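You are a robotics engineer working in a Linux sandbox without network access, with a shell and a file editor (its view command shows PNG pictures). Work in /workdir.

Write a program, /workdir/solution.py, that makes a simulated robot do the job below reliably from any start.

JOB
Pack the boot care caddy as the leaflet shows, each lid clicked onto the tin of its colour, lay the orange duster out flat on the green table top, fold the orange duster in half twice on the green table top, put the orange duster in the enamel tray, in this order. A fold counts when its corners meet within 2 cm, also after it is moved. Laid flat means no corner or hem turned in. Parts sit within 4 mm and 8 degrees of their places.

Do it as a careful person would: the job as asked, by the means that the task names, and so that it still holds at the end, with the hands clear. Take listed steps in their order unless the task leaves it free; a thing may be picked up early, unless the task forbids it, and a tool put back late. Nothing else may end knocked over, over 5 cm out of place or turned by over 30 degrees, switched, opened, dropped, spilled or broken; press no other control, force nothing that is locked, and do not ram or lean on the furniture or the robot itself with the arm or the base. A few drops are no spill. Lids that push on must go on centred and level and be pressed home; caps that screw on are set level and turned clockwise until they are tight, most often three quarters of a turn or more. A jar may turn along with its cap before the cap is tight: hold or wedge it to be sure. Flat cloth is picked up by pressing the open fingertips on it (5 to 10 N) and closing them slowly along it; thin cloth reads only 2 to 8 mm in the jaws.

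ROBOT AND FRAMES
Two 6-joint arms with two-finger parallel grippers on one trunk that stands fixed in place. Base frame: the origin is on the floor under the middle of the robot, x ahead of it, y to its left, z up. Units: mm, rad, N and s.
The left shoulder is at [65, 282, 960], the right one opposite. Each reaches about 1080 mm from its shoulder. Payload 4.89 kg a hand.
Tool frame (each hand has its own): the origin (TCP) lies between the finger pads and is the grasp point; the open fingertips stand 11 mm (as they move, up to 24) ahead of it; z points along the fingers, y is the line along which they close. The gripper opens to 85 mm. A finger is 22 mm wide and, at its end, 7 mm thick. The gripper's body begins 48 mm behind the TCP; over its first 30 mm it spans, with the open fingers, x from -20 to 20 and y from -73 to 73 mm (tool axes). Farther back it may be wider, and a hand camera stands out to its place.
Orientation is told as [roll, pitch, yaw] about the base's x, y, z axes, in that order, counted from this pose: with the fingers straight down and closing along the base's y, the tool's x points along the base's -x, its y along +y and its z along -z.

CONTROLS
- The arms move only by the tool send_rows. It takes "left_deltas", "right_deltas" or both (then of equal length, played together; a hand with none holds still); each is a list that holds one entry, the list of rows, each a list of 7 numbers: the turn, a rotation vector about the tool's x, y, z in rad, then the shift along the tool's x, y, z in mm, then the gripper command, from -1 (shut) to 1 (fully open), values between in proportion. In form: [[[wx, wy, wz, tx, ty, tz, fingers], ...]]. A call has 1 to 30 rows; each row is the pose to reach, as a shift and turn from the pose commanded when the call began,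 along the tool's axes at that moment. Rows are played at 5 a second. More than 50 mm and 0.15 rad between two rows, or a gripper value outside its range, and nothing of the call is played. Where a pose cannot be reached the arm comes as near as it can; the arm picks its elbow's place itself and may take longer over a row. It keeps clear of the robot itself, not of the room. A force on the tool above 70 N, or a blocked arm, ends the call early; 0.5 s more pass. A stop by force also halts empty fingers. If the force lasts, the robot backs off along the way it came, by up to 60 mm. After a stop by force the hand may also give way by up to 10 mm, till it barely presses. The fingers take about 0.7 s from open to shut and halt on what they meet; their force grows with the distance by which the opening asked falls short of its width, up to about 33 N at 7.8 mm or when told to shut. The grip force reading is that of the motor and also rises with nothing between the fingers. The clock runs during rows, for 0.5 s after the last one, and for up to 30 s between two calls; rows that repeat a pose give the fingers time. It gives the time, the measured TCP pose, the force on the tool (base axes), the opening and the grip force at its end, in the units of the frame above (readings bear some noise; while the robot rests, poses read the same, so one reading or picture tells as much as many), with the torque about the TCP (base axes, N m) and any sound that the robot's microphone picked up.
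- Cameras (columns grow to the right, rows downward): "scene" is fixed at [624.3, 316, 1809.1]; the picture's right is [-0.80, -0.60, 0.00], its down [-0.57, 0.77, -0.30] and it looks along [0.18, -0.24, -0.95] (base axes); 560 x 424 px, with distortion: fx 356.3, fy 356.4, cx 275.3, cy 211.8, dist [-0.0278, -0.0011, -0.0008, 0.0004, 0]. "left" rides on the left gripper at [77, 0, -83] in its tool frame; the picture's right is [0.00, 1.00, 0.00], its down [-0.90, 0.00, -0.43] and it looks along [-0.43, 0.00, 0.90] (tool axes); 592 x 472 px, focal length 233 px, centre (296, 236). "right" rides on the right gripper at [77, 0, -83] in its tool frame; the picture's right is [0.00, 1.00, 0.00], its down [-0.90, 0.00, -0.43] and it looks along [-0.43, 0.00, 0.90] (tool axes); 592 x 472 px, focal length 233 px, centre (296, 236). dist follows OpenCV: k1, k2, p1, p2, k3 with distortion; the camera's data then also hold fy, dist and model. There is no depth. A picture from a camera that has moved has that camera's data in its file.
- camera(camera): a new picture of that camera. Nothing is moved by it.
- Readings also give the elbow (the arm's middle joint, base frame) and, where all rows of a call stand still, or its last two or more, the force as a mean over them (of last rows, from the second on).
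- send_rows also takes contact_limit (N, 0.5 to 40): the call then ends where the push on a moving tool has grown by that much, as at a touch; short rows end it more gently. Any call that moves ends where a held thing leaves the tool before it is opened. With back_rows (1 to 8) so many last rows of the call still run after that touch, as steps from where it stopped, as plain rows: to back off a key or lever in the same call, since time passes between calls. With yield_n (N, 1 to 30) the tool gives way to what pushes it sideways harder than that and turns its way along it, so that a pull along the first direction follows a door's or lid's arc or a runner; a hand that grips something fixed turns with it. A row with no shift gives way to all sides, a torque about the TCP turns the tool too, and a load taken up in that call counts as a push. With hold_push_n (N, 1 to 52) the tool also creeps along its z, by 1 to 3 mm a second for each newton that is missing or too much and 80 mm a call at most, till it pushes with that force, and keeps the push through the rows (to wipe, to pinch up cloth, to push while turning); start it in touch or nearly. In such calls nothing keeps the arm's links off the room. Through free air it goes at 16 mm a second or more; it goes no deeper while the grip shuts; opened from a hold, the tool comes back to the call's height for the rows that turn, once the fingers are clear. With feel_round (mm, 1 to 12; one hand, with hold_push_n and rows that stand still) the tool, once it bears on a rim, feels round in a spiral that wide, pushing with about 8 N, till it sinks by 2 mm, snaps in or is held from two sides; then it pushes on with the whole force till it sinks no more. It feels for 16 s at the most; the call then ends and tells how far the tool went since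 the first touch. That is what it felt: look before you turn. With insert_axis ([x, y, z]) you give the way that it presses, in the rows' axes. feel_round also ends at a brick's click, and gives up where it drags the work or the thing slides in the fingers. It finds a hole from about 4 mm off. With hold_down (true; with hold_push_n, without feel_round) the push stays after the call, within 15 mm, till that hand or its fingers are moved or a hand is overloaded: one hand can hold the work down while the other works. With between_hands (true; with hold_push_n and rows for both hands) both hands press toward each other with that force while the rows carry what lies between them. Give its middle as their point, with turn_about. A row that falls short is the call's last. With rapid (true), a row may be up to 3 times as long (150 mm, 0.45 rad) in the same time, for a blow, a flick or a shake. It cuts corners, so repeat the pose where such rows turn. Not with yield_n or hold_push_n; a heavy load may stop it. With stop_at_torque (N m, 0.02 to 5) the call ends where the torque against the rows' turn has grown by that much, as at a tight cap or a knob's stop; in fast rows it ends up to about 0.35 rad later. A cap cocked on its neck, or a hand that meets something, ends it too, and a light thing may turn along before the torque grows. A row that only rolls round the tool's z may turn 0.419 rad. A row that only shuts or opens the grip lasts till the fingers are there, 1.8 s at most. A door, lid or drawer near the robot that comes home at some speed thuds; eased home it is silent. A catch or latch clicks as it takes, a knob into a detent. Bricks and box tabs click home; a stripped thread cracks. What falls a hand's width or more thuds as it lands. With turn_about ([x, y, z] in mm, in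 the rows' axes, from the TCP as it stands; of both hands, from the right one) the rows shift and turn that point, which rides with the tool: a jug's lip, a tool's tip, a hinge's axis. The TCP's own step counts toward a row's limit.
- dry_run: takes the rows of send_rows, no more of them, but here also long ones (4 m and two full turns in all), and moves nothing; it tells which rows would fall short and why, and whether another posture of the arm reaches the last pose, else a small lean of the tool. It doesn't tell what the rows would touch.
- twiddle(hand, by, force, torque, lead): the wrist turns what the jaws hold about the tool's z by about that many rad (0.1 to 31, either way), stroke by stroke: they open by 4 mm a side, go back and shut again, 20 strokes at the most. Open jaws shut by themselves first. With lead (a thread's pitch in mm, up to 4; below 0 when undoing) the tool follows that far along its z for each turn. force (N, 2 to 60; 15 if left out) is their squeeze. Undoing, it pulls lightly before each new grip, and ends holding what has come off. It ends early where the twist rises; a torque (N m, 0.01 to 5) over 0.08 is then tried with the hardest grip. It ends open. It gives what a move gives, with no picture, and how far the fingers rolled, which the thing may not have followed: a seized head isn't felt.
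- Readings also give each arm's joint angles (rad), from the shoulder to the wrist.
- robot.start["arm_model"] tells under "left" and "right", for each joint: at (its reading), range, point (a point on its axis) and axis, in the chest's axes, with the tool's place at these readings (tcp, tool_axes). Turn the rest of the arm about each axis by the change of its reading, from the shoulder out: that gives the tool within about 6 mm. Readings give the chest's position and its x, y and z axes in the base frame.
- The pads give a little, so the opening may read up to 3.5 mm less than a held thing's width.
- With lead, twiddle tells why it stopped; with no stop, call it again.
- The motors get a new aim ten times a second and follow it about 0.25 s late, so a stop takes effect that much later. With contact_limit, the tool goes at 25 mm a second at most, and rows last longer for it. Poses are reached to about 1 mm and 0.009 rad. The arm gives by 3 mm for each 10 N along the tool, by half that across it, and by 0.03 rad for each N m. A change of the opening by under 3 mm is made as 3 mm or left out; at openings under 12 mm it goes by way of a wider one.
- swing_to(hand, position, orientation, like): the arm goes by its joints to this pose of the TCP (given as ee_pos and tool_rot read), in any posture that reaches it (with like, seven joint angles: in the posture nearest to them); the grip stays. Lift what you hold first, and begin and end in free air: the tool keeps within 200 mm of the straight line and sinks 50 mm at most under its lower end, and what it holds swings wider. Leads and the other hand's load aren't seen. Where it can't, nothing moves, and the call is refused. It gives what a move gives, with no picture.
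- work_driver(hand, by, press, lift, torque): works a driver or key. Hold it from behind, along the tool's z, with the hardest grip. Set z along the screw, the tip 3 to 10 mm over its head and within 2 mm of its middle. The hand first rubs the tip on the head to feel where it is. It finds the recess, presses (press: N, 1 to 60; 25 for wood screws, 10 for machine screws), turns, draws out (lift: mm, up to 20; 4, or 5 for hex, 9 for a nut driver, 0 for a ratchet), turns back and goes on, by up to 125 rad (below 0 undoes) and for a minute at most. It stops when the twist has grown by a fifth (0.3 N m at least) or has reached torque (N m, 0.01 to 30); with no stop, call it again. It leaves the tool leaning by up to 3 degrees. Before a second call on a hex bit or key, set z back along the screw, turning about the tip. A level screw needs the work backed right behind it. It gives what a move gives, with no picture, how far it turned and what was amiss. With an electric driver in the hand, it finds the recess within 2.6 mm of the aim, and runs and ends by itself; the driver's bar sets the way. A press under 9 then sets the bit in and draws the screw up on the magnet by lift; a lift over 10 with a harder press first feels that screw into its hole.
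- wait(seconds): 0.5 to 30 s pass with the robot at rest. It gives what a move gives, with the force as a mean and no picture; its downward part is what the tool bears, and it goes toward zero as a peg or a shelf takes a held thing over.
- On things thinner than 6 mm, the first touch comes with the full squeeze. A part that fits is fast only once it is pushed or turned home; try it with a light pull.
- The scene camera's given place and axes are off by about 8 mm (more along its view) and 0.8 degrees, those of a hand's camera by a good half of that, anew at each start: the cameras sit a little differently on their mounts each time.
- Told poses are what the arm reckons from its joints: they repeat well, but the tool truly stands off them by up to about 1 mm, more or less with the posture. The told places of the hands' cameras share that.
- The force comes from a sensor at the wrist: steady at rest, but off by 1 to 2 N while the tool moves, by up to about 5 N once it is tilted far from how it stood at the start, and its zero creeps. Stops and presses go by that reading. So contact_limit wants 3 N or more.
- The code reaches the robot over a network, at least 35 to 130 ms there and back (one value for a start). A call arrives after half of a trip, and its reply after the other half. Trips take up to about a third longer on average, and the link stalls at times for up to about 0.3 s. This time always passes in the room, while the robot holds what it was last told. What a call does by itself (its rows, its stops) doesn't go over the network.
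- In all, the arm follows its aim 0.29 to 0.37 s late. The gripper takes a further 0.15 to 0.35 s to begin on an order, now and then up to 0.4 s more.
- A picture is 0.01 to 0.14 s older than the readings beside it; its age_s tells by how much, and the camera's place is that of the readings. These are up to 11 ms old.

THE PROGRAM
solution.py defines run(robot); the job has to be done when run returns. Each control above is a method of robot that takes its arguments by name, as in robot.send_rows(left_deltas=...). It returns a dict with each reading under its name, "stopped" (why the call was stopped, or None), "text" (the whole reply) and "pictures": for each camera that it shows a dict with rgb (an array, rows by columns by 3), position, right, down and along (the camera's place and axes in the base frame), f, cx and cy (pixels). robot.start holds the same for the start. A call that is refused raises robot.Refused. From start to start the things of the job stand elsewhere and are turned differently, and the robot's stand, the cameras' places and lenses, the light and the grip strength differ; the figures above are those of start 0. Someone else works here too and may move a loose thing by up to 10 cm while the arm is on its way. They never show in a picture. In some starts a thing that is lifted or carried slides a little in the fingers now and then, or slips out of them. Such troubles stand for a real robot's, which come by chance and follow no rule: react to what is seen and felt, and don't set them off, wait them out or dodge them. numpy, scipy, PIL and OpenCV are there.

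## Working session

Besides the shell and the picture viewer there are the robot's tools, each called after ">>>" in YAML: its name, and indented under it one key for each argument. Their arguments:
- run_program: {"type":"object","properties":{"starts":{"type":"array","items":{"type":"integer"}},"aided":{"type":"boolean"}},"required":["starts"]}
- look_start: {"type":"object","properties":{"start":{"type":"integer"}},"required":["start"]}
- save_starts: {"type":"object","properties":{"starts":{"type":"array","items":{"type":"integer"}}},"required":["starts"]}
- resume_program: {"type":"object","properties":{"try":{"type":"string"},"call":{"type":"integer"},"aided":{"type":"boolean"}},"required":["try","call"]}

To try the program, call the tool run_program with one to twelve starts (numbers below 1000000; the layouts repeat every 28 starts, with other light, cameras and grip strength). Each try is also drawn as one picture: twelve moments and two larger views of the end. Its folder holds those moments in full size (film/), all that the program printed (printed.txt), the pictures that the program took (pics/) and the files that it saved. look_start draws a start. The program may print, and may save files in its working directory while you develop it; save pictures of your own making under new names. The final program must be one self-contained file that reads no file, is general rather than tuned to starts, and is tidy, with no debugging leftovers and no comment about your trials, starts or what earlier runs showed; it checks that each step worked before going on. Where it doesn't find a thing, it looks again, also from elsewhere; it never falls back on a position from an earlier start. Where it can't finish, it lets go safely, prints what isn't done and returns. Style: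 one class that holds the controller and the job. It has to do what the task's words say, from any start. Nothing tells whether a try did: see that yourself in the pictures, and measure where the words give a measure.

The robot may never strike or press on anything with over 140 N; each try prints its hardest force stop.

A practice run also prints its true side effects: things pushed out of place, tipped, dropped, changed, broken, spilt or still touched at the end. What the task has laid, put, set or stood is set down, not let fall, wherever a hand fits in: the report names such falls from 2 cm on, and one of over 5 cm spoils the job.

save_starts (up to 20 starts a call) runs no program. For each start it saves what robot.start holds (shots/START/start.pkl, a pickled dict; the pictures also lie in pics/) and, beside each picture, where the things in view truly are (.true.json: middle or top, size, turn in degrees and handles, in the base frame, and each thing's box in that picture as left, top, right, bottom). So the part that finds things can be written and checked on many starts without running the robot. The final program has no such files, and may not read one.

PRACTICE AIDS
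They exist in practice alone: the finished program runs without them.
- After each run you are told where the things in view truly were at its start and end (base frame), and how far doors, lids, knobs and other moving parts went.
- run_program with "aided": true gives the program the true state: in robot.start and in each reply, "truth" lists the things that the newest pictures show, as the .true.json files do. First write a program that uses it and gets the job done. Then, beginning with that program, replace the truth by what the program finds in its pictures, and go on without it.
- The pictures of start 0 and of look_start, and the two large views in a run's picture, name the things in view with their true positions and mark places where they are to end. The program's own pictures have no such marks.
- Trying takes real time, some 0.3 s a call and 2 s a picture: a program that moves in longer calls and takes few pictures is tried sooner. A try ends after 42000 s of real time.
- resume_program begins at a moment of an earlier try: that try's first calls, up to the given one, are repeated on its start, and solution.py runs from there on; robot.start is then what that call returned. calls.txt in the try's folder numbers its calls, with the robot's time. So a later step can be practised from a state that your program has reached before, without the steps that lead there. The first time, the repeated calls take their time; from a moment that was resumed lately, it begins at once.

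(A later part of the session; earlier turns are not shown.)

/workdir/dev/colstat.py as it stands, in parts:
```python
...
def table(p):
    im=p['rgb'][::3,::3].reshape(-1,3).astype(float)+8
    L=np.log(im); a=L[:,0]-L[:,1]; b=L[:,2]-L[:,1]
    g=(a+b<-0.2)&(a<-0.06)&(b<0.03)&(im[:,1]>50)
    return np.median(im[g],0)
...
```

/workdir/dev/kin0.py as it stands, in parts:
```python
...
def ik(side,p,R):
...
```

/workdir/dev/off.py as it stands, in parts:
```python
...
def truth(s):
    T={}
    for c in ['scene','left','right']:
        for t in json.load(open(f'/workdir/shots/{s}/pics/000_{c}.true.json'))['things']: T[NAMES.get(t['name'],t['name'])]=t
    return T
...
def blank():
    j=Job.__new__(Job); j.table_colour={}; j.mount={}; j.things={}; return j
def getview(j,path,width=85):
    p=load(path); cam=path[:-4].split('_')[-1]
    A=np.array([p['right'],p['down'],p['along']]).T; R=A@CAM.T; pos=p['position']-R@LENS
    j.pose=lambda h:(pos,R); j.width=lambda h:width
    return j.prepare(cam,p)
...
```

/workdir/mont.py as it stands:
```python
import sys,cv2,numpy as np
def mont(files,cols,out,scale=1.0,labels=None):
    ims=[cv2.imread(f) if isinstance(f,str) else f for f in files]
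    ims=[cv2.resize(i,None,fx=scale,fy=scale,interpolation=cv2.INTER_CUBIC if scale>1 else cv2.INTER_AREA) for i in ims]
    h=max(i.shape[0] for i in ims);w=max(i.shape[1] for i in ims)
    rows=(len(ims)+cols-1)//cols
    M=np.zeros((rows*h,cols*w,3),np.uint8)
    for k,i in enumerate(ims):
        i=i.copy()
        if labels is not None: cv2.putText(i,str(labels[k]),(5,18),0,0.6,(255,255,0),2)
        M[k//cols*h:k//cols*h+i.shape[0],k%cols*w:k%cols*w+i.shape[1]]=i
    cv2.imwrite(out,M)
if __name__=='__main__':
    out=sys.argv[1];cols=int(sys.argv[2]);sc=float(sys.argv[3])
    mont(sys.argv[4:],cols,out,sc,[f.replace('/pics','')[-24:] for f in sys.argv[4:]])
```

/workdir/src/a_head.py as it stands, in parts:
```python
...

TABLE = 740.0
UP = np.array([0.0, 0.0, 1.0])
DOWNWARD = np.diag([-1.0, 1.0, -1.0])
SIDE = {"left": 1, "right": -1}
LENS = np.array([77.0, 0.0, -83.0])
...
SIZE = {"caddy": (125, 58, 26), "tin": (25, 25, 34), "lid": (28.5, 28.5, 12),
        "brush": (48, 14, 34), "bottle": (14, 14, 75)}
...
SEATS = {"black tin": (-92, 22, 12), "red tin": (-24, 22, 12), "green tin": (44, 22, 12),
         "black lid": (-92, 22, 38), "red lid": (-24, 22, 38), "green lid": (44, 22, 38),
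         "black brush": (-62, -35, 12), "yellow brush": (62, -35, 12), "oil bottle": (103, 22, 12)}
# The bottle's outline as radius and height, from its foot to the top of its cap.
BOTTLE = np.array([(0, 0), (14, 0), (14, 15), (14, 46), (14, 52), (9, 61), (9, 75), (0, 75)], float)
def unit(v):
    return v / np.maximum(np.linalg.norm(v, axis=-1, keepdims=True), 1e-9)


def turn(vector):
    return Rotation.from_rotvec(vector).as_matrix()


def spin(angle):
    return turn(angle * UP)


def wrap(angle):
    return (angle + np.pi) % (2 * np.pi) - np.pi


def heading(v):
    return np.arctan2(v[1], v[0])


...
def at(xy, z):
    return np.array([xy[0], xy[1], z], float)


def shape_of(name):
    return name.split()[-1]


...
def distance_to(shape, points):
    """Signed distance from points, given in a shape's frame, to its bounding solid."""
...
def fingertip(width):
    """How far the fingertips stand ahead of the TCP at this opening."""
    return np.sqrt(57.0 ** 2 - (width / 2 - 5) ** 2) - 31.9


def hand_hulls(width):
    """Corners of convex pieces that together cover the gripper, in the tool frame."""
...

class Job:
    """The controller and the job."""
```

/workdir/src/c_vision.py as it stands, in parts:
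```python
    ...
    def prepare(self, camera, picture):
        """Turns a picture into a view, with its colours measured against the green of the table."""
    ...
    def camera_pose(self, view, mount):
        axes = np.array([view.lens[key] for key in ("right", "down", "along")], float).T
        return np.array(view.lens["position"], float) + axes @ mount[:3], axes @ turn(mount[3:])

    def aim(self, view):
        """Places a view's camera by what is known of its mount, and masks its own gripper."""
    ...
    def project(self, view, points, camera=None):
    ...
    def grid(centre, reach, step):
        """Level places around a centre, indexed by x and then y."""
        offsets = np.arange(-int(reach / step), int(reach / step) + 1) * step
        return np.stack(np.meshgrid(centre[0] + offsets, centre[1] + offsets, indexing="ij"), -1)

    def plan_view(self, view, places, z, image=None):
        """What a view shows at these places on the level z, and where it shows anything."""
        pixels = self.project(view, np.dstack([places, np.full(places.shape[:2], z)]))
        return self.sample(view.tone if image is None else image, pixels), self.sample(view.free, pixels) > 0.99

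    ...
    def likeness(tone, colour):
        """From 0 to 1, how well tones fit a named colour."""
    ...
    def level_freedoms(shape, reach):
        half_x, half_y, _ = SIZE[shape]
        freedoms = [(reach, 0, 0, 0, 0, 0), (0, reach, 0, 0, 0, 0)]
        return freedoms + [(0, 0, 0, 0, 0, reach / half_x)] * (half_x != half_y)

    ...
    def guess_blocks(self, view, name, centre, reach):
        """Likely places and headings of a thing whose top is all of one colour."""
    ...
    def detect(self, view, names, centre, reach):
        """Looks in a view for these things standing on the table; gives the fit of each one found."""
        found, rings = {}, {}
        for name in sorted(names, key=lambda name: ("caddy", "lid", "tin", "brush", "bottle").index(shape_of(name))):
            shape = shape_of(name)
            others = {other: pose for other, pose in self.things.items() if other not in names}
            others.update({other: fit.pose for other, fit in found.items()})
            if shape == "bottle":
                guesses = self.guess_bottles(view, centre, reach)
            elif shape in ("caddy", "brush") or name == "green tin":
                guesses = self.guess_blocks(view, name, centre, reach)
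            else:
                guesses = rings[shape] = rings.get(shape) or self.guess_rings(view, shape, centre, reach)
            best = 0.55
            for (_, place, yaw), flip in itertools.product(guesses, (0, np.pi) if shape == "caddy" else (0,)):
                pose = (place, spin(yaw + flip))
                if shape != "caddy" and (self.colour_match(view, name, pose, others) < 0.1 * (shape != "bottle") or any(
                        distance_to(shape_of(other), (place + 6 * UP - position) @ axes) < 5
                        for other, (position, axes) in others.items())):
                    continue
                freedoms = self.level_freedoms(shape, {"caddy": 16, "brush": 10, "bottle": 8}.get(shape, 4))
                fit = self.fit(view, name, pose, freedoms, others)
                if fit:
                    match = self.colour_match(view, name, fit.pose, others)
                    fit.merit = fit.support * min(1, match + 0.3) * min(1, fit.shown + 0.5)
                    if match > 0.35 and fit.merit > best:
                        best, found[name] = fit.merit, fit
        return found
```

View /workdir/v/a.png

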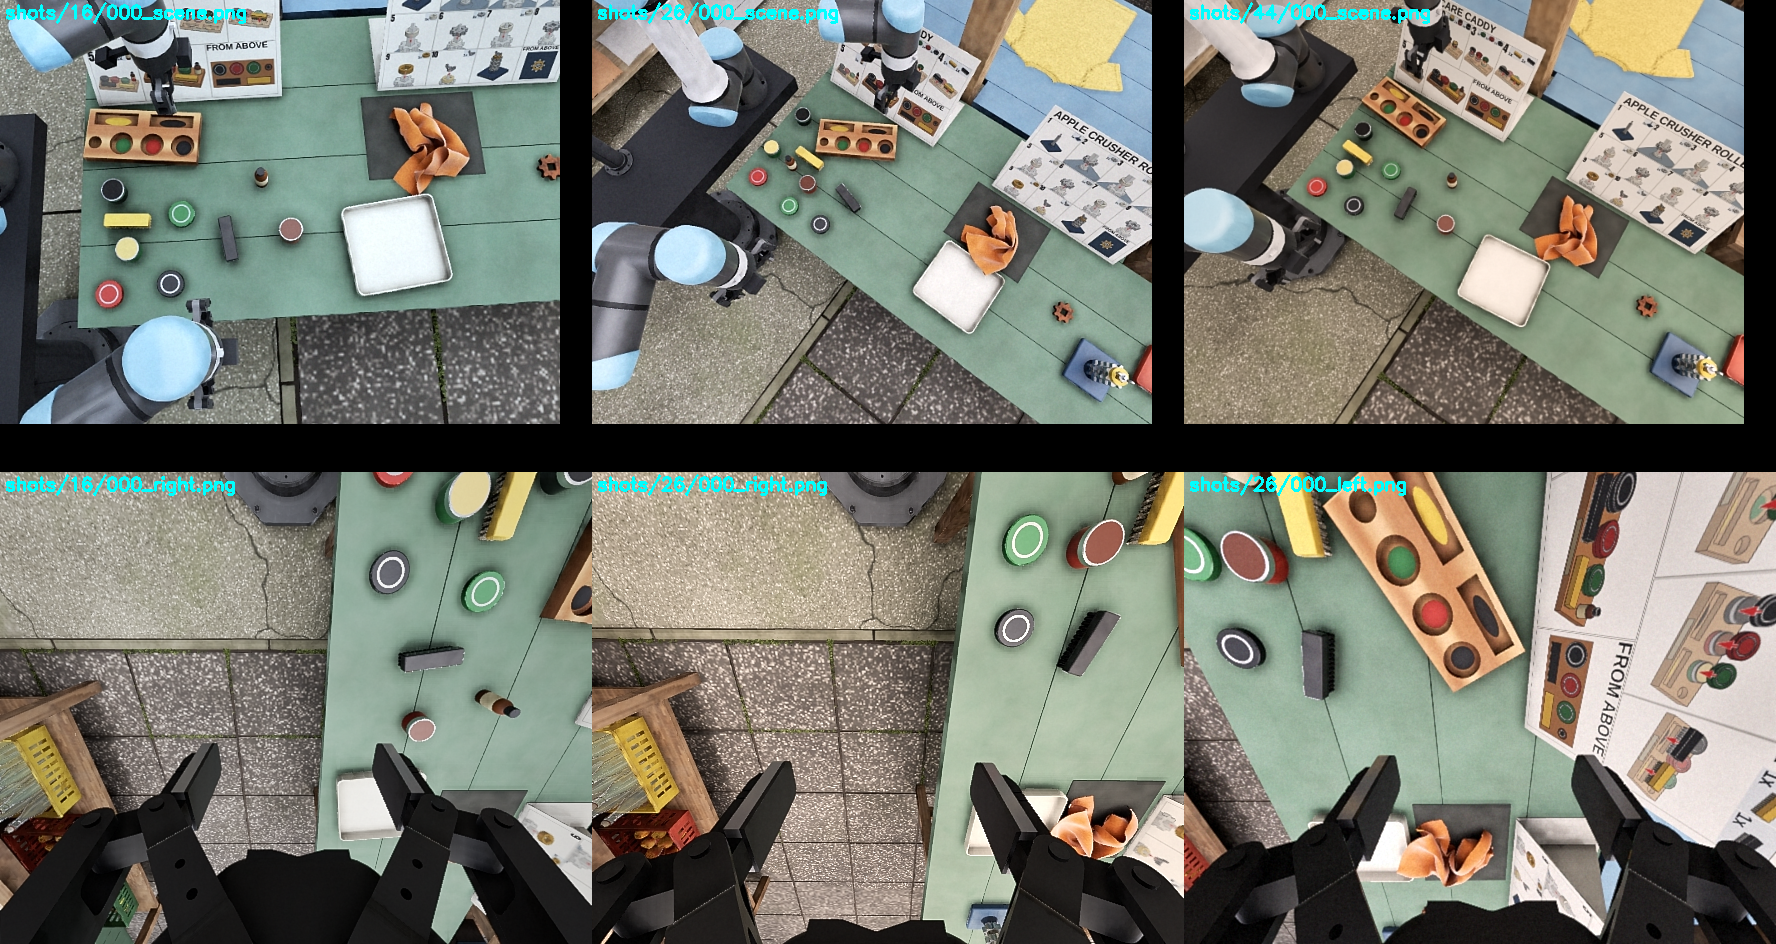

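```bash
cd /workdir; python3 - <<'EOF'
p='src/a_head.py'; s=open(p).read()
s=s.replace('''class Job:
''','''def tool_axes(yaw, pitch=0.0):
    """Fingers down, the camera's side facing away from yaw; pitch leans the fingertips toward yaw."""
    return spin(yaw) @ turn((0, -pitch, 0)) @ DOWNWARD


def split(axes):
    """The level rotation vector and the yaw that make up a tool's orientation."""
    sideways = np.cross(-UP, axes[:, 2])
    lean = unit(sideways) * np.arctan2(np.linalg.norm(sideways), -axes[2, 2])
    return lean, heading(-(turn(-lean) @ axes)[:, 0])


def compose(outer, inner):
    return outer[0] + outer[1] @ inner[0], outer[1] @ inner[1]


def invert(pose):
    return -pose[0] @ pose[1], pose[1].T


def raised(pose, by):
    return pose[0] + by * UP, pose[1]


class Job:
''')
s=s.replace('''# The bottle's outline''','''# Height of the fingertips over the foot of a part when it is gripped.
GRIP_HEIGHT = {"tin": 18, "lid": 2, "brush": 19, "bottle": 27}
CADDY = "wooden caddy"
# The bottle's outline''')
open(p,'w').write(s)
EOF
cat > src/b_motion.py <<'EOF'
    def __init__(self, robot):
        self.robot = robot
        self.state = dict(robot.start)
        self.opening = {hand: 85.0 for hand in SIDE}
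        self.table_colour, self.mount = {}, {}
        self.things, self.packed = {}, []
        self.table = None
        self.packer = "left"

    # ---------------------------------------------------------------- moving

    def pose(self, hand):
        axes = Rotation.from_euler("xyz", self.state[hand + "_tool_rot"]).as_matrix() @ DOWNWARD
        return np.array(self.state[hand + "_ee_pos"], float), axes

    def width(self, hand):
        return float(np.clip(self.state[hand + "_width"], 0, 85))

    def force(self, hand):
        return np.array(self.state[hand + "_contact_force"], float)

    def shoulder(self, hand):
        return np.array(self.state["chest position"]) + (60, 420 * SIDE[hand], 0)

    def posture(self, hand, pose):
        """The stretch from shoulder to wrist, the arm's heading and the wrist's roll for a tool pose."""
        position, axes = pose
        x, y, z = position - 242 * axes[:, 2] - self.shoulder(hand)
        radius = np.sqrt(max(x * x + y * y - 133.5 ** 2, 1))
        bearing = np.arctan2(y, x) + SIDE[hand] * np.arctan2(133.5, radius)
        cos, sin = np.cos(bearing), np.sin(bearing)
        link = axes.T @ (-sin, cos, 0)
        link = np.array([-link[1], link[0], 0]) / max(np.hypot(link[0], link[1]), 1e-6)
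        offset = 100 * axes @ link
        reach = np.hypot(radius - offset[0] * cos - offset[1] * sin, z - offset[2])
        return reach, bearing, np.arctan2(link[1], -link[0])

    def reaches(self, hand, pose, margin=0):
        reach, _, roll = self.posture(hand, pose)
        return 170 < reach < 811 - margin and abs(roll) < 2.75

    def path(self, hand, start, goal, step=45.0):
        """Poses from start to goal, turning the way round that the wrist allows."""
        (lean0, yaw0), (lean1, yaw1) = split(start[1]), split(goal[1])
        (_, bearing0, roll0), (_, bearing1, roll1) = self.posture(hand, start), self.posture(hand, goal)
        likely = wrap(bearing1 - bearing0) - (roll1 - roll0)
        swing = likely + wrap(yaw1 - yaw0 - likely)
        count = int(max(np.linalg.norm(goal[0] - start[0]) / step,
                        np.hypot(swing, np.linalg.norm(lean1 - lean0)) / 0.135)) + 1
        poses = []
        for share in np.arange(1, count + 1) / count:
            position = start[0] + share * (goal[0] - start[0])
            axes = turn(lean0 + share * (lean1 - lean0)) @ tool_axes(yaw0 + share * swing)
            poses.append((position, axes))
        return poses

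    def within_reach(self, hand, pose):
        """The pose, drawn toward the shoulder as far as the arm needs."""
        inward = unit((self.shoulder(hand) - pose[0]) * (1, 1, 0))
        for _ in range(3):
            pose = pose[0] + inward * max(self.posture(hand, pose)[0] - 812, 0), pose[1]
        return pose

    def play(self, tracks, **options):
        """Plays each hand's list of (position, axes, opening); tells why it stopped early, if it did."""
        count = max(map(len, tracks.values()))
        tracks = {hand: track + track[-1:] * (count - len(track)) for hand, track in tracks.items()}
        origins = {hand: self.pose(hand) for hand in tracks}
        for first in range(0, count, 30):
            deltas = {}
            for hand, track in tracks.items():
                rows, (origin, frame) = track[first:first + 30], origins[hand]
                deltas[hand + "_deltas"] = [[[*Rotation.from_matrix(frame.T @ axes).as_rotvec().tolist(),
                                              *((position - origin) @ frame).tolist(), 2 * opening / 85 - 1]
                                             for position, axes, opening in rows]]
                origins[hand], self.opening[hand] = rows[-1][:2], rows[-1][2]
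            self.state.update(self.robot.send_rows(**deltas, **options))
            if self.state["stopped"]:
                break
        return self.state["stopped"]

    def route(self, hand, goals, step=45.0):
        poses = [self.pose(hand)]
        for goal in goals:
            poses += self.path(hand, poses[-1], goal, step)
        rows = poses[:1]
        for pose in poses[1:]:
            rows += self.path(hand, rows[-1], self.within_reach(hand, pose), 49.0)
        return rows[1:]

    def move(self, hand, *goals, opening=None, step=45.0, settle=0, **options):
        opening = self.opening[hand] if opening is None else float(opening)
        track = [(*pose, opening) for pose in self.route(hand, goals, step)]
        return self.play({hand: track + track[-1:] * settle}, **options)

    def grip(self, hand, opening, rows=2):
        return self.play({hand: [(*self.pose(hand), float(opening))] * rows})

    def travel(self, hand, goal, height, **options):
        """Goes to a pose with the TCP no lower than height while it moves sideways."""
        here = self.pose(hand)
        goals = [raised(here, height - here[0][2])] if here[0][2] < height - 2 else []
        goals += [raised(goal, height - goal[0][2])] if goal[0][2] < height - 2 else []
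        return self.move(hand, *goals, goal, **options)

    def press(self, hand, force, rows, **options):
        """Pushes straight down with this force."""
        position, axes = self.pose(hand)
        return self.play({hand: [(position, axes, self.opening[hand])] * rows},
                         hold_push_n=force, insert_axis=(-UP @ axes).tolist(), **options)

    def park(self, hand):
        """Takes a hand out of the way, high up in front of its own shoulder."""
        height = max(self.pose(hand)[0][2], TABLE + 290)
        self.travel(hand, (at(self.shoulder(hand) + (400, 0, 0), height), tool_axes(0)), height - 60)

    def room(self, pose, opening, things):
        """How much room the hand has at a pose, from these things and from the leaflets behind the table."""
        hulls = hand_hulls(opening)
        local = np.concatenate([((hull[:, None] + hull) / 2)[np.triu_indices(len(hull))] for hull in hulls] + [[LENS]])
        points = pose[0] + local @ pose[1].T
        girth = np.where(np.arange(len(points)) == len(points) - 1, 30, 0)
        gaps = [self.table.back - 35 + 0.25 * (points[:, 2] - TABLE) - points @ self.table.axes[:, 1]]
        gaps += [distance_to(shape_of(name), (points - position) @ axes) for name, (position, axes) in things.items()
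                 if np.linalg.norm(position[:2] - pose[0][:2]) < 130 + SIZE[shape_of(name)][0]]
        return (np.min(gaps, 0) - girth).min()

EOF
cat > src/d_survey.py <<'EOF'
    # ---------------------------------------------------------------- looking round

    def look(self, camera):
        return self.prepare(camera, self.robot.camera(camera=camera)["pictures"][camera])

    def look_at(self, hand, target, distance, twist=0.0, opening=None):
        """Takes a picture of a place from above, with the hand twisted so far from the arm's heading."""
        bearing = self.posture(hand, (target, tool_axes(0)))[1]
        outward = spin(bearing)[:, 1]
        for lean in np.radians(np.arange(0, 60, 4)):
            axes = turn(-lean * outward) @ tool_axes(bearing + twist)
            pose = target - axes @ (distance * np.array([-0.17, 0, 0.985]) + LENS), axes
            pose = raised(pose, max(TABLE + 135 - pose[0][2], 0))
            if self.reaches(hand, pose, 5):
                break
        while self.table and self.room(pose, 85, {}) < 25:
            pose = pose[0] - 10 * self.table.axes[:, 1], pose[1]
        self.travel(hand, pose, TABLE + 135, opening=opening, settle=2)
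        return self.look(hand)

    def bare_table(self, views, places):
        """Where any of the views shows the green of the table."""
        bare = np.zeros(places.shape[:2], bool)
        for view in views:
            tone, shown = self.plan_view(view, places, TABLE)
            green = shown & (self.likeness(tone, "table") > 0.8)
            bare |= ndimage.binary_opening(green, iterations=2)
        return bare

    def map_table(self, views):
        """Finds the table top as a rectangle, its second axis pointing to the back, where the caddy stands."""
        places = self.grid((700, 0), 900, 5)
        labels, count = ndimage.label(ndimage.binary_closing(self.bare_table(views, places), iterations=2))
        if not count:
            return
        spots = places[labels == 1 + np.argmax(np.bincount(labels.ravel())[1:])]
        _, (first, second), degrees = cv2.minAreaRect(spots.astype(np.float32))
        axes = spin(np.radians(degrees + 90 * (second > first)))
        behind = self.things[CADDY][0][:2] - spots.mean(0) if CADDY in self.things else spots.mean(0)
        axes = axes @ spin(np.pi * (behind @ axes[:2, 1] < 0))
        low, high = np.percentile(spots @ axes[:2, :2], (0.05, 99.95), axis=0)
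        self.table = SimpleNamespace(axes=axes, low=low, high=high, back=high[1])

    def on_table(self, place, margin=0):
        if self.table is None:
            return True
        local = (place @ self.table.axes)[:2]
        return bool(np.all(local > self.table.low - margin) and np.all(local < self.table.high + margin))

    def calibrate(self, hand, sightings):
        """Finds how a hand's camera sits on its mount from things that it saw from several sides."""
        groups = []
        for name, fit in sightings:
            group = next((g for g in groups if g[0] == name and np.linalg.norm(g[1][0].pose[0] - fit.pose[0]) < 22
                          and (name != CADDY or g[1][0].pose[1][:, 0] @ fit.pose[1][:, 0] > 0.99)), None)
            if group:
                group[1].append(fit)
            else:
                groups.append((name, [fit]))

        def misfit(values):
            errors = [values[:3] / 20, values[3:6] / 0.04]
            for (name, fits), (dx, dy, yaw) in zip(groups, values[6:].reshape(-1, 3)):
                errors.append([0.01 * yaw])
                for fit in fits:
                    axes = spin(yaw) @ fits[0].pose[1] if name == CADDY else fit.pose[1]
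                    points = fits[0].pose[0] + (dx, dy, 0) + fit.local @ axes.T
                    pixels = self.project(fit.view, points, self.camera_pose(fit.view, values[:6]))
                    errors.append(fit.trust * np.sum((pixels - fit.pixels) * fit.normals, 1))
            return np.concatenate(errors)

        start = np.concatenate([self.mount.get(hand, np.zeros(6)), np.zeros(3 * len(groups))])
        for scale in (2.0, 0.4):
            start = least_squares(misfit, start, loss="cauchy", f_scale=scale, x_scale="jac", max_nfev=15).x
        self.mount[hand] = start[:6]

    def find_caddy(self, views):
        """Goes to look at the likeliest places of the caddy until it is seen well."""
        guesses = [guess for view in views for guess in self.guess_blocks(view, CADDY, (700, 0), 700)
                   if self.on_table(guess[1])]
        places = [guess[1] for guess in sorted(guesses, key=lambda guess: -guess[0])]
        tried = []
        for place in places[:6] + self.table_spots():
            if any(np.linalg.norm(place - other) < 90 for other in tried):
                continue
            tried.append(place)
            self.packer = "left" if place[1] > 0 else "right"
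            view = self.look_at(self.packer, place, 290, opening=85)
            fit = self.detect(view, [CADDY], place, 300).get(CADDY)
            if fit and fit.merit > 0.7:
                self.things[CADDY] = fit.pose
                return view
        return None

    def table_spots(self):
        """Places from which the table within the arms' reach can be searched."""
        spots = [at((x, y), TABLE) for y in range(-600, 700, 200) for x in range(350, 1000, 200)]
        return [spot for spot in spots if self.on_table(spot, 30)]

    def survey(self):
        """Finds the table, the caddy and its parts, and calibrates the camera of the hand that packs."""
        views = [self.prepare(camera, picture) for camera, picture in self.state["pictures"].items()]
        self.map_table(views)
        first = self.find_caddy(views)
        if first is None:
            return False
        hand = self.packer
        self.park("right" if hand == "left" else "left")
        views.append(first)
        self.map_table(views)
        along, backward = self.table.axes[:, 0], self.table.axes[:, 1]
        caddy = self.things[CADDY][0]
        front = caddy + backward * (self.table.low[1] + 150 - caddy @ backward)
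        inward = along * np.sign((self.table.low[0] + self.table.high[0]) / 2 - caddy @ along)
        for shift, twist in ((0, 1.4), (230, 0.0), (100, -1.4)):
            views.append(self.look_at(hand, front + shift * inward, 270, twist))
        self.map_table(views)
        own = [view for view in views if view.camera == hand]
        for _ in range(2):
            sightings = []
            for view in own:
                self.aim(view)
                sightings += self.detect(view, [CADDY, *SEATS], front + 100 * inward + 80 * backward, 400).items()
            self.calibrate(hand, [(name, fit) for name, fit in sightings
                                  if shape_of(name) in ("caddy", "lid", "tin") and fit.merit > 0.65])
        for name, fit in sorted(sightings, key=lambda sighting: sighting[1].merit * sighting[1].shown):
            self.things[name] = fit.pose
        for name in SEATS:
            if name not in self.things:
                self.search(name)
        return True

    def update(self, view, centre, reach):
        """Brings the places of the loose parts up to date from a view."""
        found = self.detect(view, [name for name in SEATS if name not in self.packed], centre, reach)
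        self.things.update({name: fit.pose for name, fit in found.items()})
        return found

    def search(self, name):
        """Looks over the table for a part, beginning where it or the caddy was last seen."""
        last = self.things.pop(name, self.things[CADDY])[0]
        spots = sorted(self.table_spots(), key=lambda spot: np.linalg.norm(spot - last))
        for spot in [at(last, TABLE)] + spots[:8]:
            if name in self.update(self.look_at(self.packer, spot, 270, opening=85), spot, 300):
                return True
        return False

EOF
cat > src/e_caddy.py <<'EOF'
    # ---------------------------------------------------------------- packing the caddy

    def seat(self, name):
        return compose(self.things[CADDY], (np.array(SEATS[name], float), np.eye(3)))

    @staticmethod
    def hold(shape, pitch, shift):
        """The tool's pose in the frame of a part that it grips at this pitch, so far from its middle."""
        axes = tool_axes(0, pitch)
        tip = np.array([shift + 6 * np.tan(pitch), 0, GRIP_HEIGHT[shape] + 11 * abs(np.sin(pitch))])
        return tip - fingertip(2 * SIZE[shape][1]) * axes[:, 2], axes

    def best_turn(self, name, pose, hold, spare, lift, rolls=(0,)):
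        """The turn of a part about its upright axis, and its roll, that suit the hand best at this pose."""
        hand, shape = self.packer, shape_of(name)
        others = {other: place for other, place in self.things.items() if other != name}
        best = None
        for yaw in np.radians(np.arange(0, 360, 180 if shape == "brush" else 12)):
            for roll in rolls:
                twist = spin(yaw) @ turn((roll, 0, 0))
                tool = compose((pose[0], pose[1] @ twist), hold)
                if self.reaches(hand, tool) and self.reaches(hand, raised(tool, lift)):
                    room = self.room(tool, 2 * SIZE[shape][1] + spare, others)
                    cost = (160 * abs(roll) + 1.5 * abs(self.posture(hand, tool)[2])
                            - 0.6 * min(room, 9) - 5 * min(room - 1.5, 0))
                    if best is None or cost < best.cost:
                        best = SimpleNamespace(cost=cost, twist=twist, roll=roll, room=room, tool=tool)
                    break
        return best

    def plan(self, name):
        """Chooses how to hold a part so that the hand reaches, and has room at, both ends of its way."""
        shape = shape_of(name)
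        rolls = np.radians(sorted(np.arange(-18, 19, 1.5), key=abs)) if shape == "brush" else (0,)
        pitches = np.radians(sorted(np.arange(-30, 31, 5), key=abs))
        best = None
        for pitch, shift in itertools.product(pitches, (0, -12, 12, -24, 24) if shape == "brush" else (0,)):
            cost = 20 * abs(pitch) + 0.1 * abs(shift)
            if best and cost - 10.8 > best.cost:
                continue
            hold = self.hold(shape, pitch, shift)
            put = self.best_turn(name, self.seat(name), hold, 5, 28, rolls)
            take = put and self.best_turn(name, self.things[name], hold, 12, 40)
            if take and (best is None or cost + put.cost + take.cost < best.cost):
                best = SimpleNamespace(cost=cost + put.cost + take.cost, hold=hold, put=put, take=take)
        return best

    def take(self, name):
        """Picks a part up from the table; gives the plan by which it is held."""
        hand, shape = self.packer, shape_of(name)
        width, height = 2 * SIZE[shape][1], SIZE[shape][2]
        for _ in range(4):
            if name not in self.things and not self.search(name):
                return None
            plan, before = self.plan(name), self.things[name]
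            if plan is None:
                return None
            opening = width + np.clip(8 + plan.take.room, 7, 16)
            over = raised(plan.take.tool, 92 - GRIP_HEIGHT[shape])
            self.travel(hand, over, over[0][2], opening=opening, settle=2)
            if name not in self.update(self.look(hand), before[0], 170):
                self.search(name)
                continue
            plan = self.plan(name)
            if plan is None or np.linalg.norm(self.things[name][0] - before[0]) > 25:
                continue
            tool = plan.take.tool
            opening = width + np.clip(8 + plan.take.room, 7, 16)
            self.travel(hand, raised(tool, max(height, 34) + 8 - GRIP_HEIGHT[shape]), over[0][2] - 3,
                        opening=opening, settle=1)
            if not self.move(hand, tool, contact_limit=5):
                self.grip(hand, 0)
                if abs(self.width(hand) - width + 0.5) < 3:
                    return plan
                self.grip(hand, opening)
            self.move(hand, raised(self.pose(hand), 80))
        return None

    def holds(self, name):
        return abs(self.width(self.packer) - 2 * SIZE[shape_of(name)][1] + 0.5) < 4

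    def carry_height(self, name, goal):
        """The level of a carried part's foot that takes it and the hand over all that stands on its way."""
        start, level = self.pose(self.packer)[0], TABLE + 62
        for other, (position, _) in self.things.items():
            gap = min(np.linalg.norm((start + share * (goal - start) - position)[:2]) for share in np.linspace(0, 1, 30))
            if other != name and gap < 130:
                level = max(level, position[2] + SIZE[shape_of(other)][2] + 12)
        return level

    def see_in_hand(self, view, name, held):
        """Where a held part sits in the tool's frame, as it may have slid or tipped between the pads."""
        tool = self.pose(self.packer)
        across, closing, along = tool[1].T
        expected = compose(tool, held)
        top = expected[1] @ (0, 0, SIZE[shape_of(name)][2])
        fits = []
        for size in (1.5, 6.0):
            tip = 0.025 * size * closing
            freedoms = [(*size * across, 0, 0, 0), (*size * along, 0, 0, 0), (*np.cross(top, tip), *tip)]
            fits += filter(None, [self.fit(view, name, expected, freedoms)])
        fit = max(fits, key=lambda fit: fit.support, default=None)
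        self.dbg_hand(name, view, fit, expected)  #DBG
        return compose(invert(tool), fit.pose) if fit and fit.support > 0.6 else None

    def see_caddy(self, view, others):
        """Brings the caddy's pose up to date from a view; tells how far it had moved."""
        before = self.things[CADDY]
        fit = self.fit(view, CADDY, before, self.level_freedoms("caddy", 6), others)
        if not fit or fit.support < 0.7:
            fit = self.detect(view, [CADDY], before[0], 260).get(CADDY)
        self.dbg_caddy(view, fit)  #DBG
        if not fit or fit.support < 0.7:
            return None
        self.things[CADDY] = fit.pose
        self.things.update({name: self.seat(name) for name in self.packed})
        return np.linalg.norm(fit.pose[0] - before[0]) + 100 * np.linalg.norm(fit.pose[1][:, 0] - before[1][:, 0])

    def put(self, name, plan):
        """Carries the held part to its seat and sets it in."""
        hand, shape = self.packer, shape_of(name)
        held = invert(plan.hold)
        del self.things[name]

        def tool_at(height):
            position, axes = self.seat(name)
            return compose((position + height * UP, axes @ plan.put.twist), invert(held))

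        for _ in range(3):
            level = self.carry_height(name, self.seat(name)[0])
            over = tool_at(TABLE + 62 - self.seat(name)[0][2])
            self.travel(hand, over, level + plan.hold[0][2], settle=2)
            if not self.holds(name):
                return False
            view = self.look(hand)
            held = self.see_in_hand(view, name, held) or held
            moved = self.see_caddy(view, {**{other: pose for other, pose in self.things.items() if other != CADDY},
                                          name: compose(self.pose(hand), held)})
            if moved is not None and moved < 12:
                break
        depth = 8 if shape == "lid" else 14
        for _ in range(2):
            self.move(hand, tool_at(depth + 4 + 14 * abs(plan.put.roll)), settle=1)
        self.dbg('above', name)  #DBG
        self.move(hand, tool_at(-3), contact_limit=6)
        self.dbg('touch', name, self.pose(hand)[0] - tool_at(0)[0])  #DBG
        if self.pose(hand)[0][2] - tool_at(0)[0][2] > depth - 3:
            self.press(hand, 12, 5, feel_round=4)
            self.dbg('felt', name, self.pose(hand)[0] - tool_at(0)[0])  #DBG
        if shape == "lid":
            self.press(hand, 50, 8)
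            self.dbg('pressed', name, self.pose(hand)[0] - tool_at(0)[0])  #DBG
            self.move(hand, raised(self.pose(hand), 10))  #DBG
        self.grip(hand, 2 * SIZE[shape][1] + np.clip(3 + plan.put.room, 5, 10))
        self.move(hand, raised(self.pose(hand), 60))
        self.packed.append(name)
        self.things[name] = self.seat(name)
        self.dbg('done', name)  #DBG
        return True

    def pack(self):
        for name in SEATS:
            for _ in range(3):
                plan = self.take(name)
                self.dbg_plan(name, plan)  #DBG
                if plan and self.put(name, plan):
                    break
            else:
                return False
        return True

EOF
cat > src/y_run.py <<'EOF'
    def run(self):
        ok = self.survey()
        self.dbg_survey()  #DBG
        print('packed', ok and self.pack())
        self.look_at(self.packer, self.things[CADDY][0], 260, opening=85)


def run(robot):
    Job(robot).run()
EOF
cat > src/z_debug.py <<'EOF'


import time, pickle, traceback
np.set_printoptions(precision=1, suppress=True, linewidth=200)
NAMES={'boot care caddy':'wooden caddy','black polish tin':'black tin','red polish tin':'red tin','green polish tin':'green tin','black tin lid':'black lid','red tin lid':'red lid','green tin lid':'green lid','black shoe brush':'black brush','yellow shoe brush':'yellow brush','leather oil bottle':'oil bottle'}
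TRUTH={}; LOG=[]; T0=time.time()
class Spy:
    def __init__(s,r):
        s.r=r; s.start=r.start; s.Refused=r.Refused; s.n=0; s.take(r.start)
    def take(s,o):
        t=o.get('truth') or []
        for x in (t if isinstance(t,list) else t['things']): TRUTH[NAMES.get(x['name'],x['name'])]=dict(x,call=s.n)
        s.t=o.get('time_s',getattr(s,'t',0))
    def __getattr__(s,k):
        def f(**kw):
            s.n+=1; o=getattr(s.r,k)(**kw); s.take(o)
            extra=[l for l in o['text'].split('\n') if l and not l.startswith(('left','right','chest','time_s','truth')) ] if k!='camera' else []
            if extra: print(f'   [{s.n} t={s.t}]',' | '.join(extra)[:330],flush=True)
            return o
        return f
def _P(self,*a): print(f'{self.robot.n:3} t={self.robot.t:.0f} r={time.time()-T0:.0f}',*a,flush=True)
def _err(name,pose):
    t=TRUTH.get(name)
    if not t: return ''
    c=pose[0]+pose[1][:,2]*SIZE[shape_of(name)][2]/2
    y=np.degrees(wrap(2*(heading(pose[1][:,0])-np.radians(t['yaw'])))/2) if shape_of(name) in('caddy','brush') else 0
    return f"err {c-t['centre']} yaw {y:.1f} tilt {np.degrees(np.arccos(pose[1][2,2])):.1f}/{t['tilt']} @{t['call']}"
def dbg(self,tag,name,*a):
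    h=self.packer; _P(self,tag,name,*a,'F',self.force(h),'w',self.width(h))
def dbg_hand(self,name,view,fit,exp):
    R=self.pose(self.packer)[1]
    _P(self,' inhand',name,fit and (f'sup {fit.support:.2f} shown {fit.shown:.2f} d {(fit.pose[0]-exp[0])@R} {np.degrees(Rotation.from_matrix(fit.pose[1]@exp[1].T).as_rotvec()@R[:,1]):.1f}',_err(name,fit.pose),'exp',_err(name,exp)))
def dbg_caddy(self,view,fit):
    _P(self,' caddy',fit and (f'sup {fit.support:.2f} shown {fit.shown:.2f}',_err(CADDY,fit.pose)))
def dbg_plan(self,name,p):
    _P(self,'TOOK',name,p and f'pitch {np.degrees(np.arcsin(p.hold[1][0,2])):.0f} hold {p.hold[0]} room {p.take.room:.1f} {p.put.room:.1f} roll {np.degrees(p.put.roll):.1f} w {self.width(self.packer)}',name in self.things and _err(name,self.things[name]))
def dbg_survey(self):
    _P(self,'mount',{h:m*[1,1,1,1e3,1e3,1e3] for h,m in self.mount.items()},self.table and (self.table.axes[:,1]*100,self.table.low,self.table.high))
    for n in [CADDY,*SEATS]: print('    ',n,_err(n,self.things[n]) if n in self.things else 'MISSING')
for f in (dbg,dbg_hand,dbg_caddy,dbg_plan,dbg_survey): setattr(Job,f.__name__,f)
Job.P=_P
_look=Job.look
def look(self,c):
    v=_look(self,c)
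    LOG.append(dict(call=self.robot.n,camera=c,hands=v.hands,mount=dict(self.mount),things=dict(self.things),packed=list(self.packed),table=self.table,truth={k:x for k,x in TRUTH.items()},colour=dict(self.table_colour)))
    pickle.dump(LOG,open('log.pkl','wb')); return v
Job.look=look
def run(robot):
    try: Job(Spy(robot)).run()
    except Exception: traceback.print_exc(); print(traceback.format_exc())
EOF
cat > build.sh <<'EOF'
#!/bin/bash
cd /workdir
if [ "$1" = final ]; then cat src/[a-y]_*.py | grep -v '#DBG' > solution.py; else cat src/[a-z]_*.py > solution.py; fi
python3 -m py_compile solution.py && wc -l solution.py
EOF
chmod +x build.sh
python3 - <<'EOF'
p='src/c_vision.py'; s=open(p).read()
s=s.replace('''                pose = (place, spin(yaw + flip))
''','''                pose = (place, spin(yaw + flip))
                if not self.on_table(place, 5):
                    continue
''')
open(p,'w').write(s)
p='dev/off.py'; s=open(p).read()
s=s.replace("j.things={}; return j","j.things={}; j.table=None; j.packed=[]; j.packer='left'; j.state={'chest position':[0,0,960.]}; return j")
open(p,'w').write(s)
EOF
./build.sh
cat > dev/t3.py <<'EOF'
from off import *
from kin0 import ik
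j=blank()
for p,R in [((700,250,900),tool_axes(.7,.3)),((900,100,800),turn((.2,0,0))@tool_axes(-2,-.3))]:
    print(ik(1,np.array(p),R),j.posture('left',(np.array(p),R)),split(R))
for s in range(28):
    j=blank(); T=truth(s); t0=time.time()
    vs=[getview(j,f'shots/{s}/pics/000_{c}.png') for c in('scene','left','right')]
    j.map_table(vs); a=j.table.axes[:2,1].copy()
    g=sorted([g for v in vs for g in j.guess_blocks(v,CADDY,(700,0),700) if j.on_table(g[1])],key=lambda g:-g[0])
    j.things={n:(at(T[n]['centre'],740),spin(np.radians(T[n]['yaw']))) for n in [CADDY,*SEATS]}
    j.map_table(vs); out=[]
    for n in SEATS:
        p=j.plan(n); out.append(f'{np.degrees(np.arcsin(p.hold[1][0,2])):3.0f} {p.take.room:2.0f}/{p.put.room:2.0f}'+(f' r{np.degrees(p.put.roll):3.0f}' if 'brush' in n else '') if p else 'NONE')
        j.things[n]=j.seat(n)
    print(s,a,j.table.axes[:2,1],j.table.low.round(),j.table.high.round(),[int(np.linalg.norm(x[1]-j.things[CADDY][0])) for x in g[:3]],f'{time.time()-t0:.1f}s\n     ','|'.join(out))
EOF
python3 dev/t3.py
```

```text
933 solution.py
(np.float64(533.3365818984374), np.float64(-0.13800349293855663), np.float64(-0.8152372572507335)) (np.float64(533.3365818984375), np.float64(-0.13800349293855663), np.float64(-0.8152372572507336)) (array([ 0.19, -0.23,  0.  ]), np.float64(0.7))
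(np.float64(809.4886704451137), np.float64(-0.3415025261638326), np.float64(1.6611969589313647)) (np.float64(809.4886704451138), np.float64(-0.3415025261638326), np.float64(1.6611969589313647)) (array([ 0.47, -0.13,  0.  ]), np.float64(-2.012797271839222))
0 [ 1. -0.] [ 1. -0.] [-500.  580.] [ 890. 1280.] [11, 12, 687] 1.1s
        5 42/ 5|  5 62/ 5|  5 41/ 5|  5 562/ 6|  5 48/ 6|  5 91/ 6|NONE|  0 39/ 4 r  0|  5 67/ 7
1 [ 1. -0.] [ 1. -0.] [-445.  585.] [ 890. 1275.] [33, 699, 12] 1.0s
       15 36/ 5|  5 34/ 5|  0 35/ 5| 15 100/ 6| 10 97/ 6|  0 54/ 6|  0 13/ 5 r  0|  0 109/ 4 r  0|  0 363/10
2 [ 1. -0.] [ 1. -0.] [-460.  585.] [ 890. 1295.] [14, 41, 647] 1.1s
        5 17/ 5|  0 42/ 5|  0 25/ 5|  5  9/ 6|  0 59/ 6|  0 573/ 6| 20 34/ 5 r  0|  0 21/ 4 r  0|  0 568/10
3 [ 1. -0.] [ 1. -0.] [-455.  580.] [ 890. 1295.] [10, 26, 550] 1.2s
        0 18/ 5|  0 37/ 5|  0 47/ 5|  0 41/ 6|  0 22/ 6|  0 102/ 6|  0 37/ 3 r -6|  0 59/ 3 r -6|  0 67/10
4 [ 1. -0.] [ 1. -0.] [-460.  585.] [ 890. 1290.] [13, 547, 24] 1.1s
        0 23/ 5|  0 19/ 5|  0 29/ 5|  0 38/ 6|  0 33/ 6|  0 609/ 6| 25 68/ 4 r  2|-10 65/ 5 r  0|  0 143/ 7
5 [1.   0.01] [1.   0.01] [-439.  575.] [ 900. 1298.] [3, 40, 550] 1.2s
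        0 22/ 5|  0 70/ 5|  0 35/ 5|  0 16/ 6|  0 52/ 6|  0 80/ 6|  0 54/ 4 r -4|  0 85/ 3 r -6|  0 47/10
6 [ 1. -0.] [ 1. -0.] [-470.  580.] [ 890. 1280.] [25, 517, 21] 1.2s
        5 39/ 5|  0 33/ 5|  0 50/ 5|  5 30/ 6|  0 22/ 6|  0 613/ 6|-20 20/ 2 r -9|  0 37/ 2 r -7|  0 534/ 7
7 [ 1.   -0.02] [ 1.   -0.02] [-480.  573.] [ 873. 1279.] [9, 10, 33] 1.0s
        0 24/ 5|  0 27/ 5|  5 47/ 5|  0 119/ 6|  0 43/ 6|  5 82/ 6|  0 69/ 5 r  0|  0 40/ 4 r  0| 10 40/10
8 [ 1.   -0.02] [ 1.   -0.02] [-512.  585.] [ 879. 1283.] [4, 9, 627] 1.1s
        0 13/ 5|  0 30/ 5|  0 46/ 5|  0  9/ 6|  0 581/ 6|  0 34/ 6|-30 33/ 5 r  0| -5 10/ 5 r  0|  0 504/ 7
9 [ 1. -0.] [ 1. -0.] [-450.  575.] [ 890. 1275.] [16, 16, 678] 1.0s
        0 22/ 5|  5 46/ 5| 10 83/ 5|  0 29/ 6|  5 28/ 6| 10 600/ 6|  0 76/ 5 r  0|  0 63/ 4 r  0| 20 347/12
10 [ 1.   -0.02] [ 1.   -0.02] [-487.  580.] [ 866. 1303.] [24, 622, 584] 1.0s
        0 31/ 5|  0 46/ 5|  5 45/ 5|  0 27/ 6|  0 34/ 6|  5 649/ 3|  0 62/ 5 r  0|  0  9/ 4 r  0| 15 621/ 9
11 [ 1. -0.] [ 1. -0.] [-460.  580.] [ 890. 1315.] [26, 14, 31] 1.0s
        0 65/ 5|  0 18/ 5|  5 75/ 5|  0 10/ 6|  0 12/ 6|  5 68/ 6|  0 25/ 5 r  0|  0 89/ 4 r  0| 10 616/10
12 [ 1. -0.] [ 1. -0.] [-450.  580.] [ 890. 1300.] [5, 22, 19] 1.3s
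        0 42/ 5|  0 24/ 5|  0 42/ 5|  0 26/ 6|  0 45/ 6|  0 131/ 6|  0 36/ 2 r -7|  5 74/ 2 r -9|  0 588/10
13 [ 1. -0.] [ 1. -0.] [-500.  580.] [ 890. 1085.] [15, 604, 629] 1.2s
        0  8/ 5|  0 40/ 5|  0 52/ 5|  0 36/ 6|  0 382/ 6|  0 12/ 6|  0 33/ 4 r -3| 20 54/ 4 r -3|  0 273/10
14 [ 1. -0.] [ 1. -0.] [-445.  575.] [ 890. 1275.] [34, 501, 27] 1.2s
       10 31/ 5|  0 14/ 5|  0 56/ 5| 10 47/ 6|  0 90/ 6|  0 32/ 6| 25 25/ 5 r  0|  0 98/ 4 r  0|  0 60/10
15 [1.   0.01] [1.   0.01] [-448.  591.] [ 896. 1304.] [9, 13, 34] 1.0s
        0 39/ 5|  0 30/ 5|  0 54/ 5|  0 60/ 6|  0 75/ 6|  0 633/ 6|  0 29/ 5 r  0|  0 13/ 4 r  0|  5 607/ 7
16 [0. 1.] [0. 1.] [255.  85.] [1350.  795.] [10, 5, 658] 1.0s
       -5 13/ 5|  0 64/ 5|  0  8/ 5|  0 69/ 6|  0 78/ 6|  0 41/ 6|  0 429/ 5 r  0|  0 96/ 4 r  0|-10 341/10
17 [ 1. -0.] [ 1. -0.] [-340.  580.] [ 890. 1275.] [20, 672, 43] 1.0s
        0 34/ 5|  0 59/ 5|  5 35/ 5|  0 30/ 6|  0 19/ 6|  5 113/ 6|  0 561/ 5 r  0|  0 32/ 4 r  0| 20 59/ 7
18 [ 1. -0.] [ 1. -0.] [-445.  585.] [ 890. 1302.] [15, 700, 10] 1.2s
        0 61/ 5|  0 35/ 5|  0 38/ 5|  0 24/ 6|  0 33/ 6|  0 113/ 6| 10 21/ 5 r  0| 30 42/ 5 r  0|  5 517/10
19 [ 1. -0.] [ 1. -0.] [-495.  580.] [ 890. 1275.] [18, 703, 38] 1.0s
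        0 36/ 5|  5 23/ 5| 10 44/ 5|  0 16/ 6|  5 39/ 6| 10 605/ 6|  0 68/ 5 r  0|  0 71/ 4 r  0| 15 576/ 9
20 [1.   0.01] [1.   0.01] [-439.  582.] [ 896. 1294.] [26, 707, 666] 1.2s
        0 20/ 5|  0 51/ 5|  0 36/ 5|  0 15/ 6|  0 572/ 6|  0 73/ 6|  0 63/ 2 r -9|  0 108/ 2 r -9|  0 35/10
21 [ 1. -0.] [ 1. -0.] [-470.  575.] [ 890. 1285.] [13, 31, 38] 1.3s
        0 27/ 5|  0 52/ 5|  0 46/ 5|  0 67/ 6|  0 39/ 6|  0 58/ 6|  5 577/ 3 r -6| 25 11/ 1 r -6|  5 378/10
22 [ 1. -0.] [ 1. -0.] [-455.  575.] [ 890. 1285.] [16, 29, 612] 1.3s
        0 12/ 5|  0 33/ 5|  0 30/ 5|  0 34/ 6|  0 104/ 6|  0 40/ 6| 10 29/ 4 r -3| 30 42/ 3 r -3|  0 32/10
23 [ 1. -0.] [ 1. -0.] [-450.  585.] [ 855. 1295.] [5, 12, 547] 1.0s
        0 25/ 5|  5 26/ 5| 10 36/ 5|  0 23/ 6|  5 67/ 6| 10 54/ 6|  0 109/ 5 r  0|  0 64/ 4 r  0| 15 456/ 9
24 [ 1. -0.] [ 1. -0.] [-470.  590.] [ 890. 1276.] [22, 9, 677] 1.2s
       10 31/ 5|  5 32/ 5|  0 64/ 5| 10 30/ 6|  5 19/ 6|  0 588/ 6| 30 49/ 3 r  4| 15 21/ 5 r  0|  0 85/10
25 [ 1. -0.] [ 1. -0.] [-440.  575.] [ 890. 1285.] [19, 34, 558] 1.2s
        0 26/ 5|  0 36/ 5|  0 18/ 5|  0 31/ 6|  0 591/ 6|  0 113/ 6|  0 29/ 4 r -3|  0 58/ 4 r -3|  0 495/10
26 [0. 1.] [0. 1.] [205. 135.] [1565.  855.] [9, 5, 538] 1.1s
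      -20 34/ 5|  0 16/ 5|-20 27/ 5|  0 40/ 6| -5 35/ 6|  0 65/ 6|  0 103/ 5 r  0|  0  2/ 4 r  0|  0 54/13
27 [ 1. -0.] [ 1. -0.] [-390.  585.] [ 890. 1295.] [8, 593, 658] 1.1s
        0 17/ 5|  0 32/ 5|  0 38/ 5|  0 48/ 6|  0 30/ 6|  0 120/ 6|  0 55/ 5 r  0|  0  8/ 4 r  0| 20 25/ 7
```

```bash
cd /workdir; python3 - <<'EOF'
p='src/d_survey.py'; s=open(p).read()
s=s.replace('''        behind = self.things[CADDY][0][:2] - spots.mean(0) if CADDY in self.things else spots.mean(0)
''','''        middle = np.median(spots, 0)
        behind = self.things[CADDY][0][:2] - middle if CADDY in self.things else middle
''')
s=s.replace('''        self.table = SimpleNamespace(axes=axes, low=low, high=high, back=high[1])''','''        if CADDY in self.things:
            low[1] = np.percentile(spots @ axes[:2, 1], 0.7)
            high[1] = low[1] + TABLE_DEPTH
        self.table = SimpleNamespace(axes=axes, low=low, high=high, back=high[1])''')
open(p,'w').write(s)
p='src/a_head.py'; s=open(p).read()
s=s.replace("TABLE = 740.0\n","TABLE, TABLE_DEPTH = 740.0, 520.0\n")
open(p,'w').write(s)
p='src/e_caddy.py'; s=open(p).read()
s=s.replace("self.best_turn(name, self.things[name], hold, 12, 40)","self.best_turn(name, self.things[name], hold, 12, 40, rolls[:13])")
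s=s.replace("- 0.6 * min(room, 9) -","- 0.4 * min(room, 15) -").replace("cost - 10.8 > best.cost","cost - 10 > best.cost")
open(p,'w').write(s)
EOF
./build.sh; python3 dev/t3.py | sed -n '3,6p;35,36p;55,58p'
```

```text
937 solution.py
0 [ 1. -0.] [ 1. -0.] [-500.  585.] [ 890. 1105.] [11, 12, 687] 1.0s
        5 42/ 5|  5 62/ 5|  5 41/ 5|  5 387/ 6|  5 48/ 6|  5 91/ 6|  0 19/ 5 r  0|  0 39/ 4 r  0|  5 67/ 7
1 [ 1. -0.] [ 1. -0.] [-445.  585.] [ 890. 1105.] [33, 699, 12] 0.9s
       15 36/ 5|  5 34/ 5|  0 35/ 5| 15 100/ 6|  5 94/ 2|  0 54/ 6|  0 13/ 5 r  0|  0 109/ 4 r  0|  0 193/13
16 [0. 1.] [0. 1.] [255.  90.] [1350.  610.] [10, 5, 658] 0.8s
       -5 16/ 5|  0 64/ 5|  0 15/ 5|  0 69/ 6|  0 78/ 6|  0 41/ 6|  0 244/ 5 r  0|  0 96/ 4 r  0|-10 156/13
26 [0. 1.] [0. 1.] [205. 140.] [1565.  660.] [9, 5, 538] 1.0s
      -20 34/ 5|  0 16/ 5|-20 27/ 5|  0 40/ 6| -5 35/ 6|  0 65/ 6|  0 103/ 5 r  0|  0  2/ 4 r  0|  0 54/13
27 [ 1. -0.] [ 1. -0.] [-390.  585.] [ 890. 1105.] [8, 593, 658] 1.0s
        0 17/ 5|  0 32/ 5|  0 38/ 5|  0 48/ 5|  0 30/ 6|  0 120/ 6|  0 55/ 5 r  0|  0  8/ 4 r  0| 20 25/13
```

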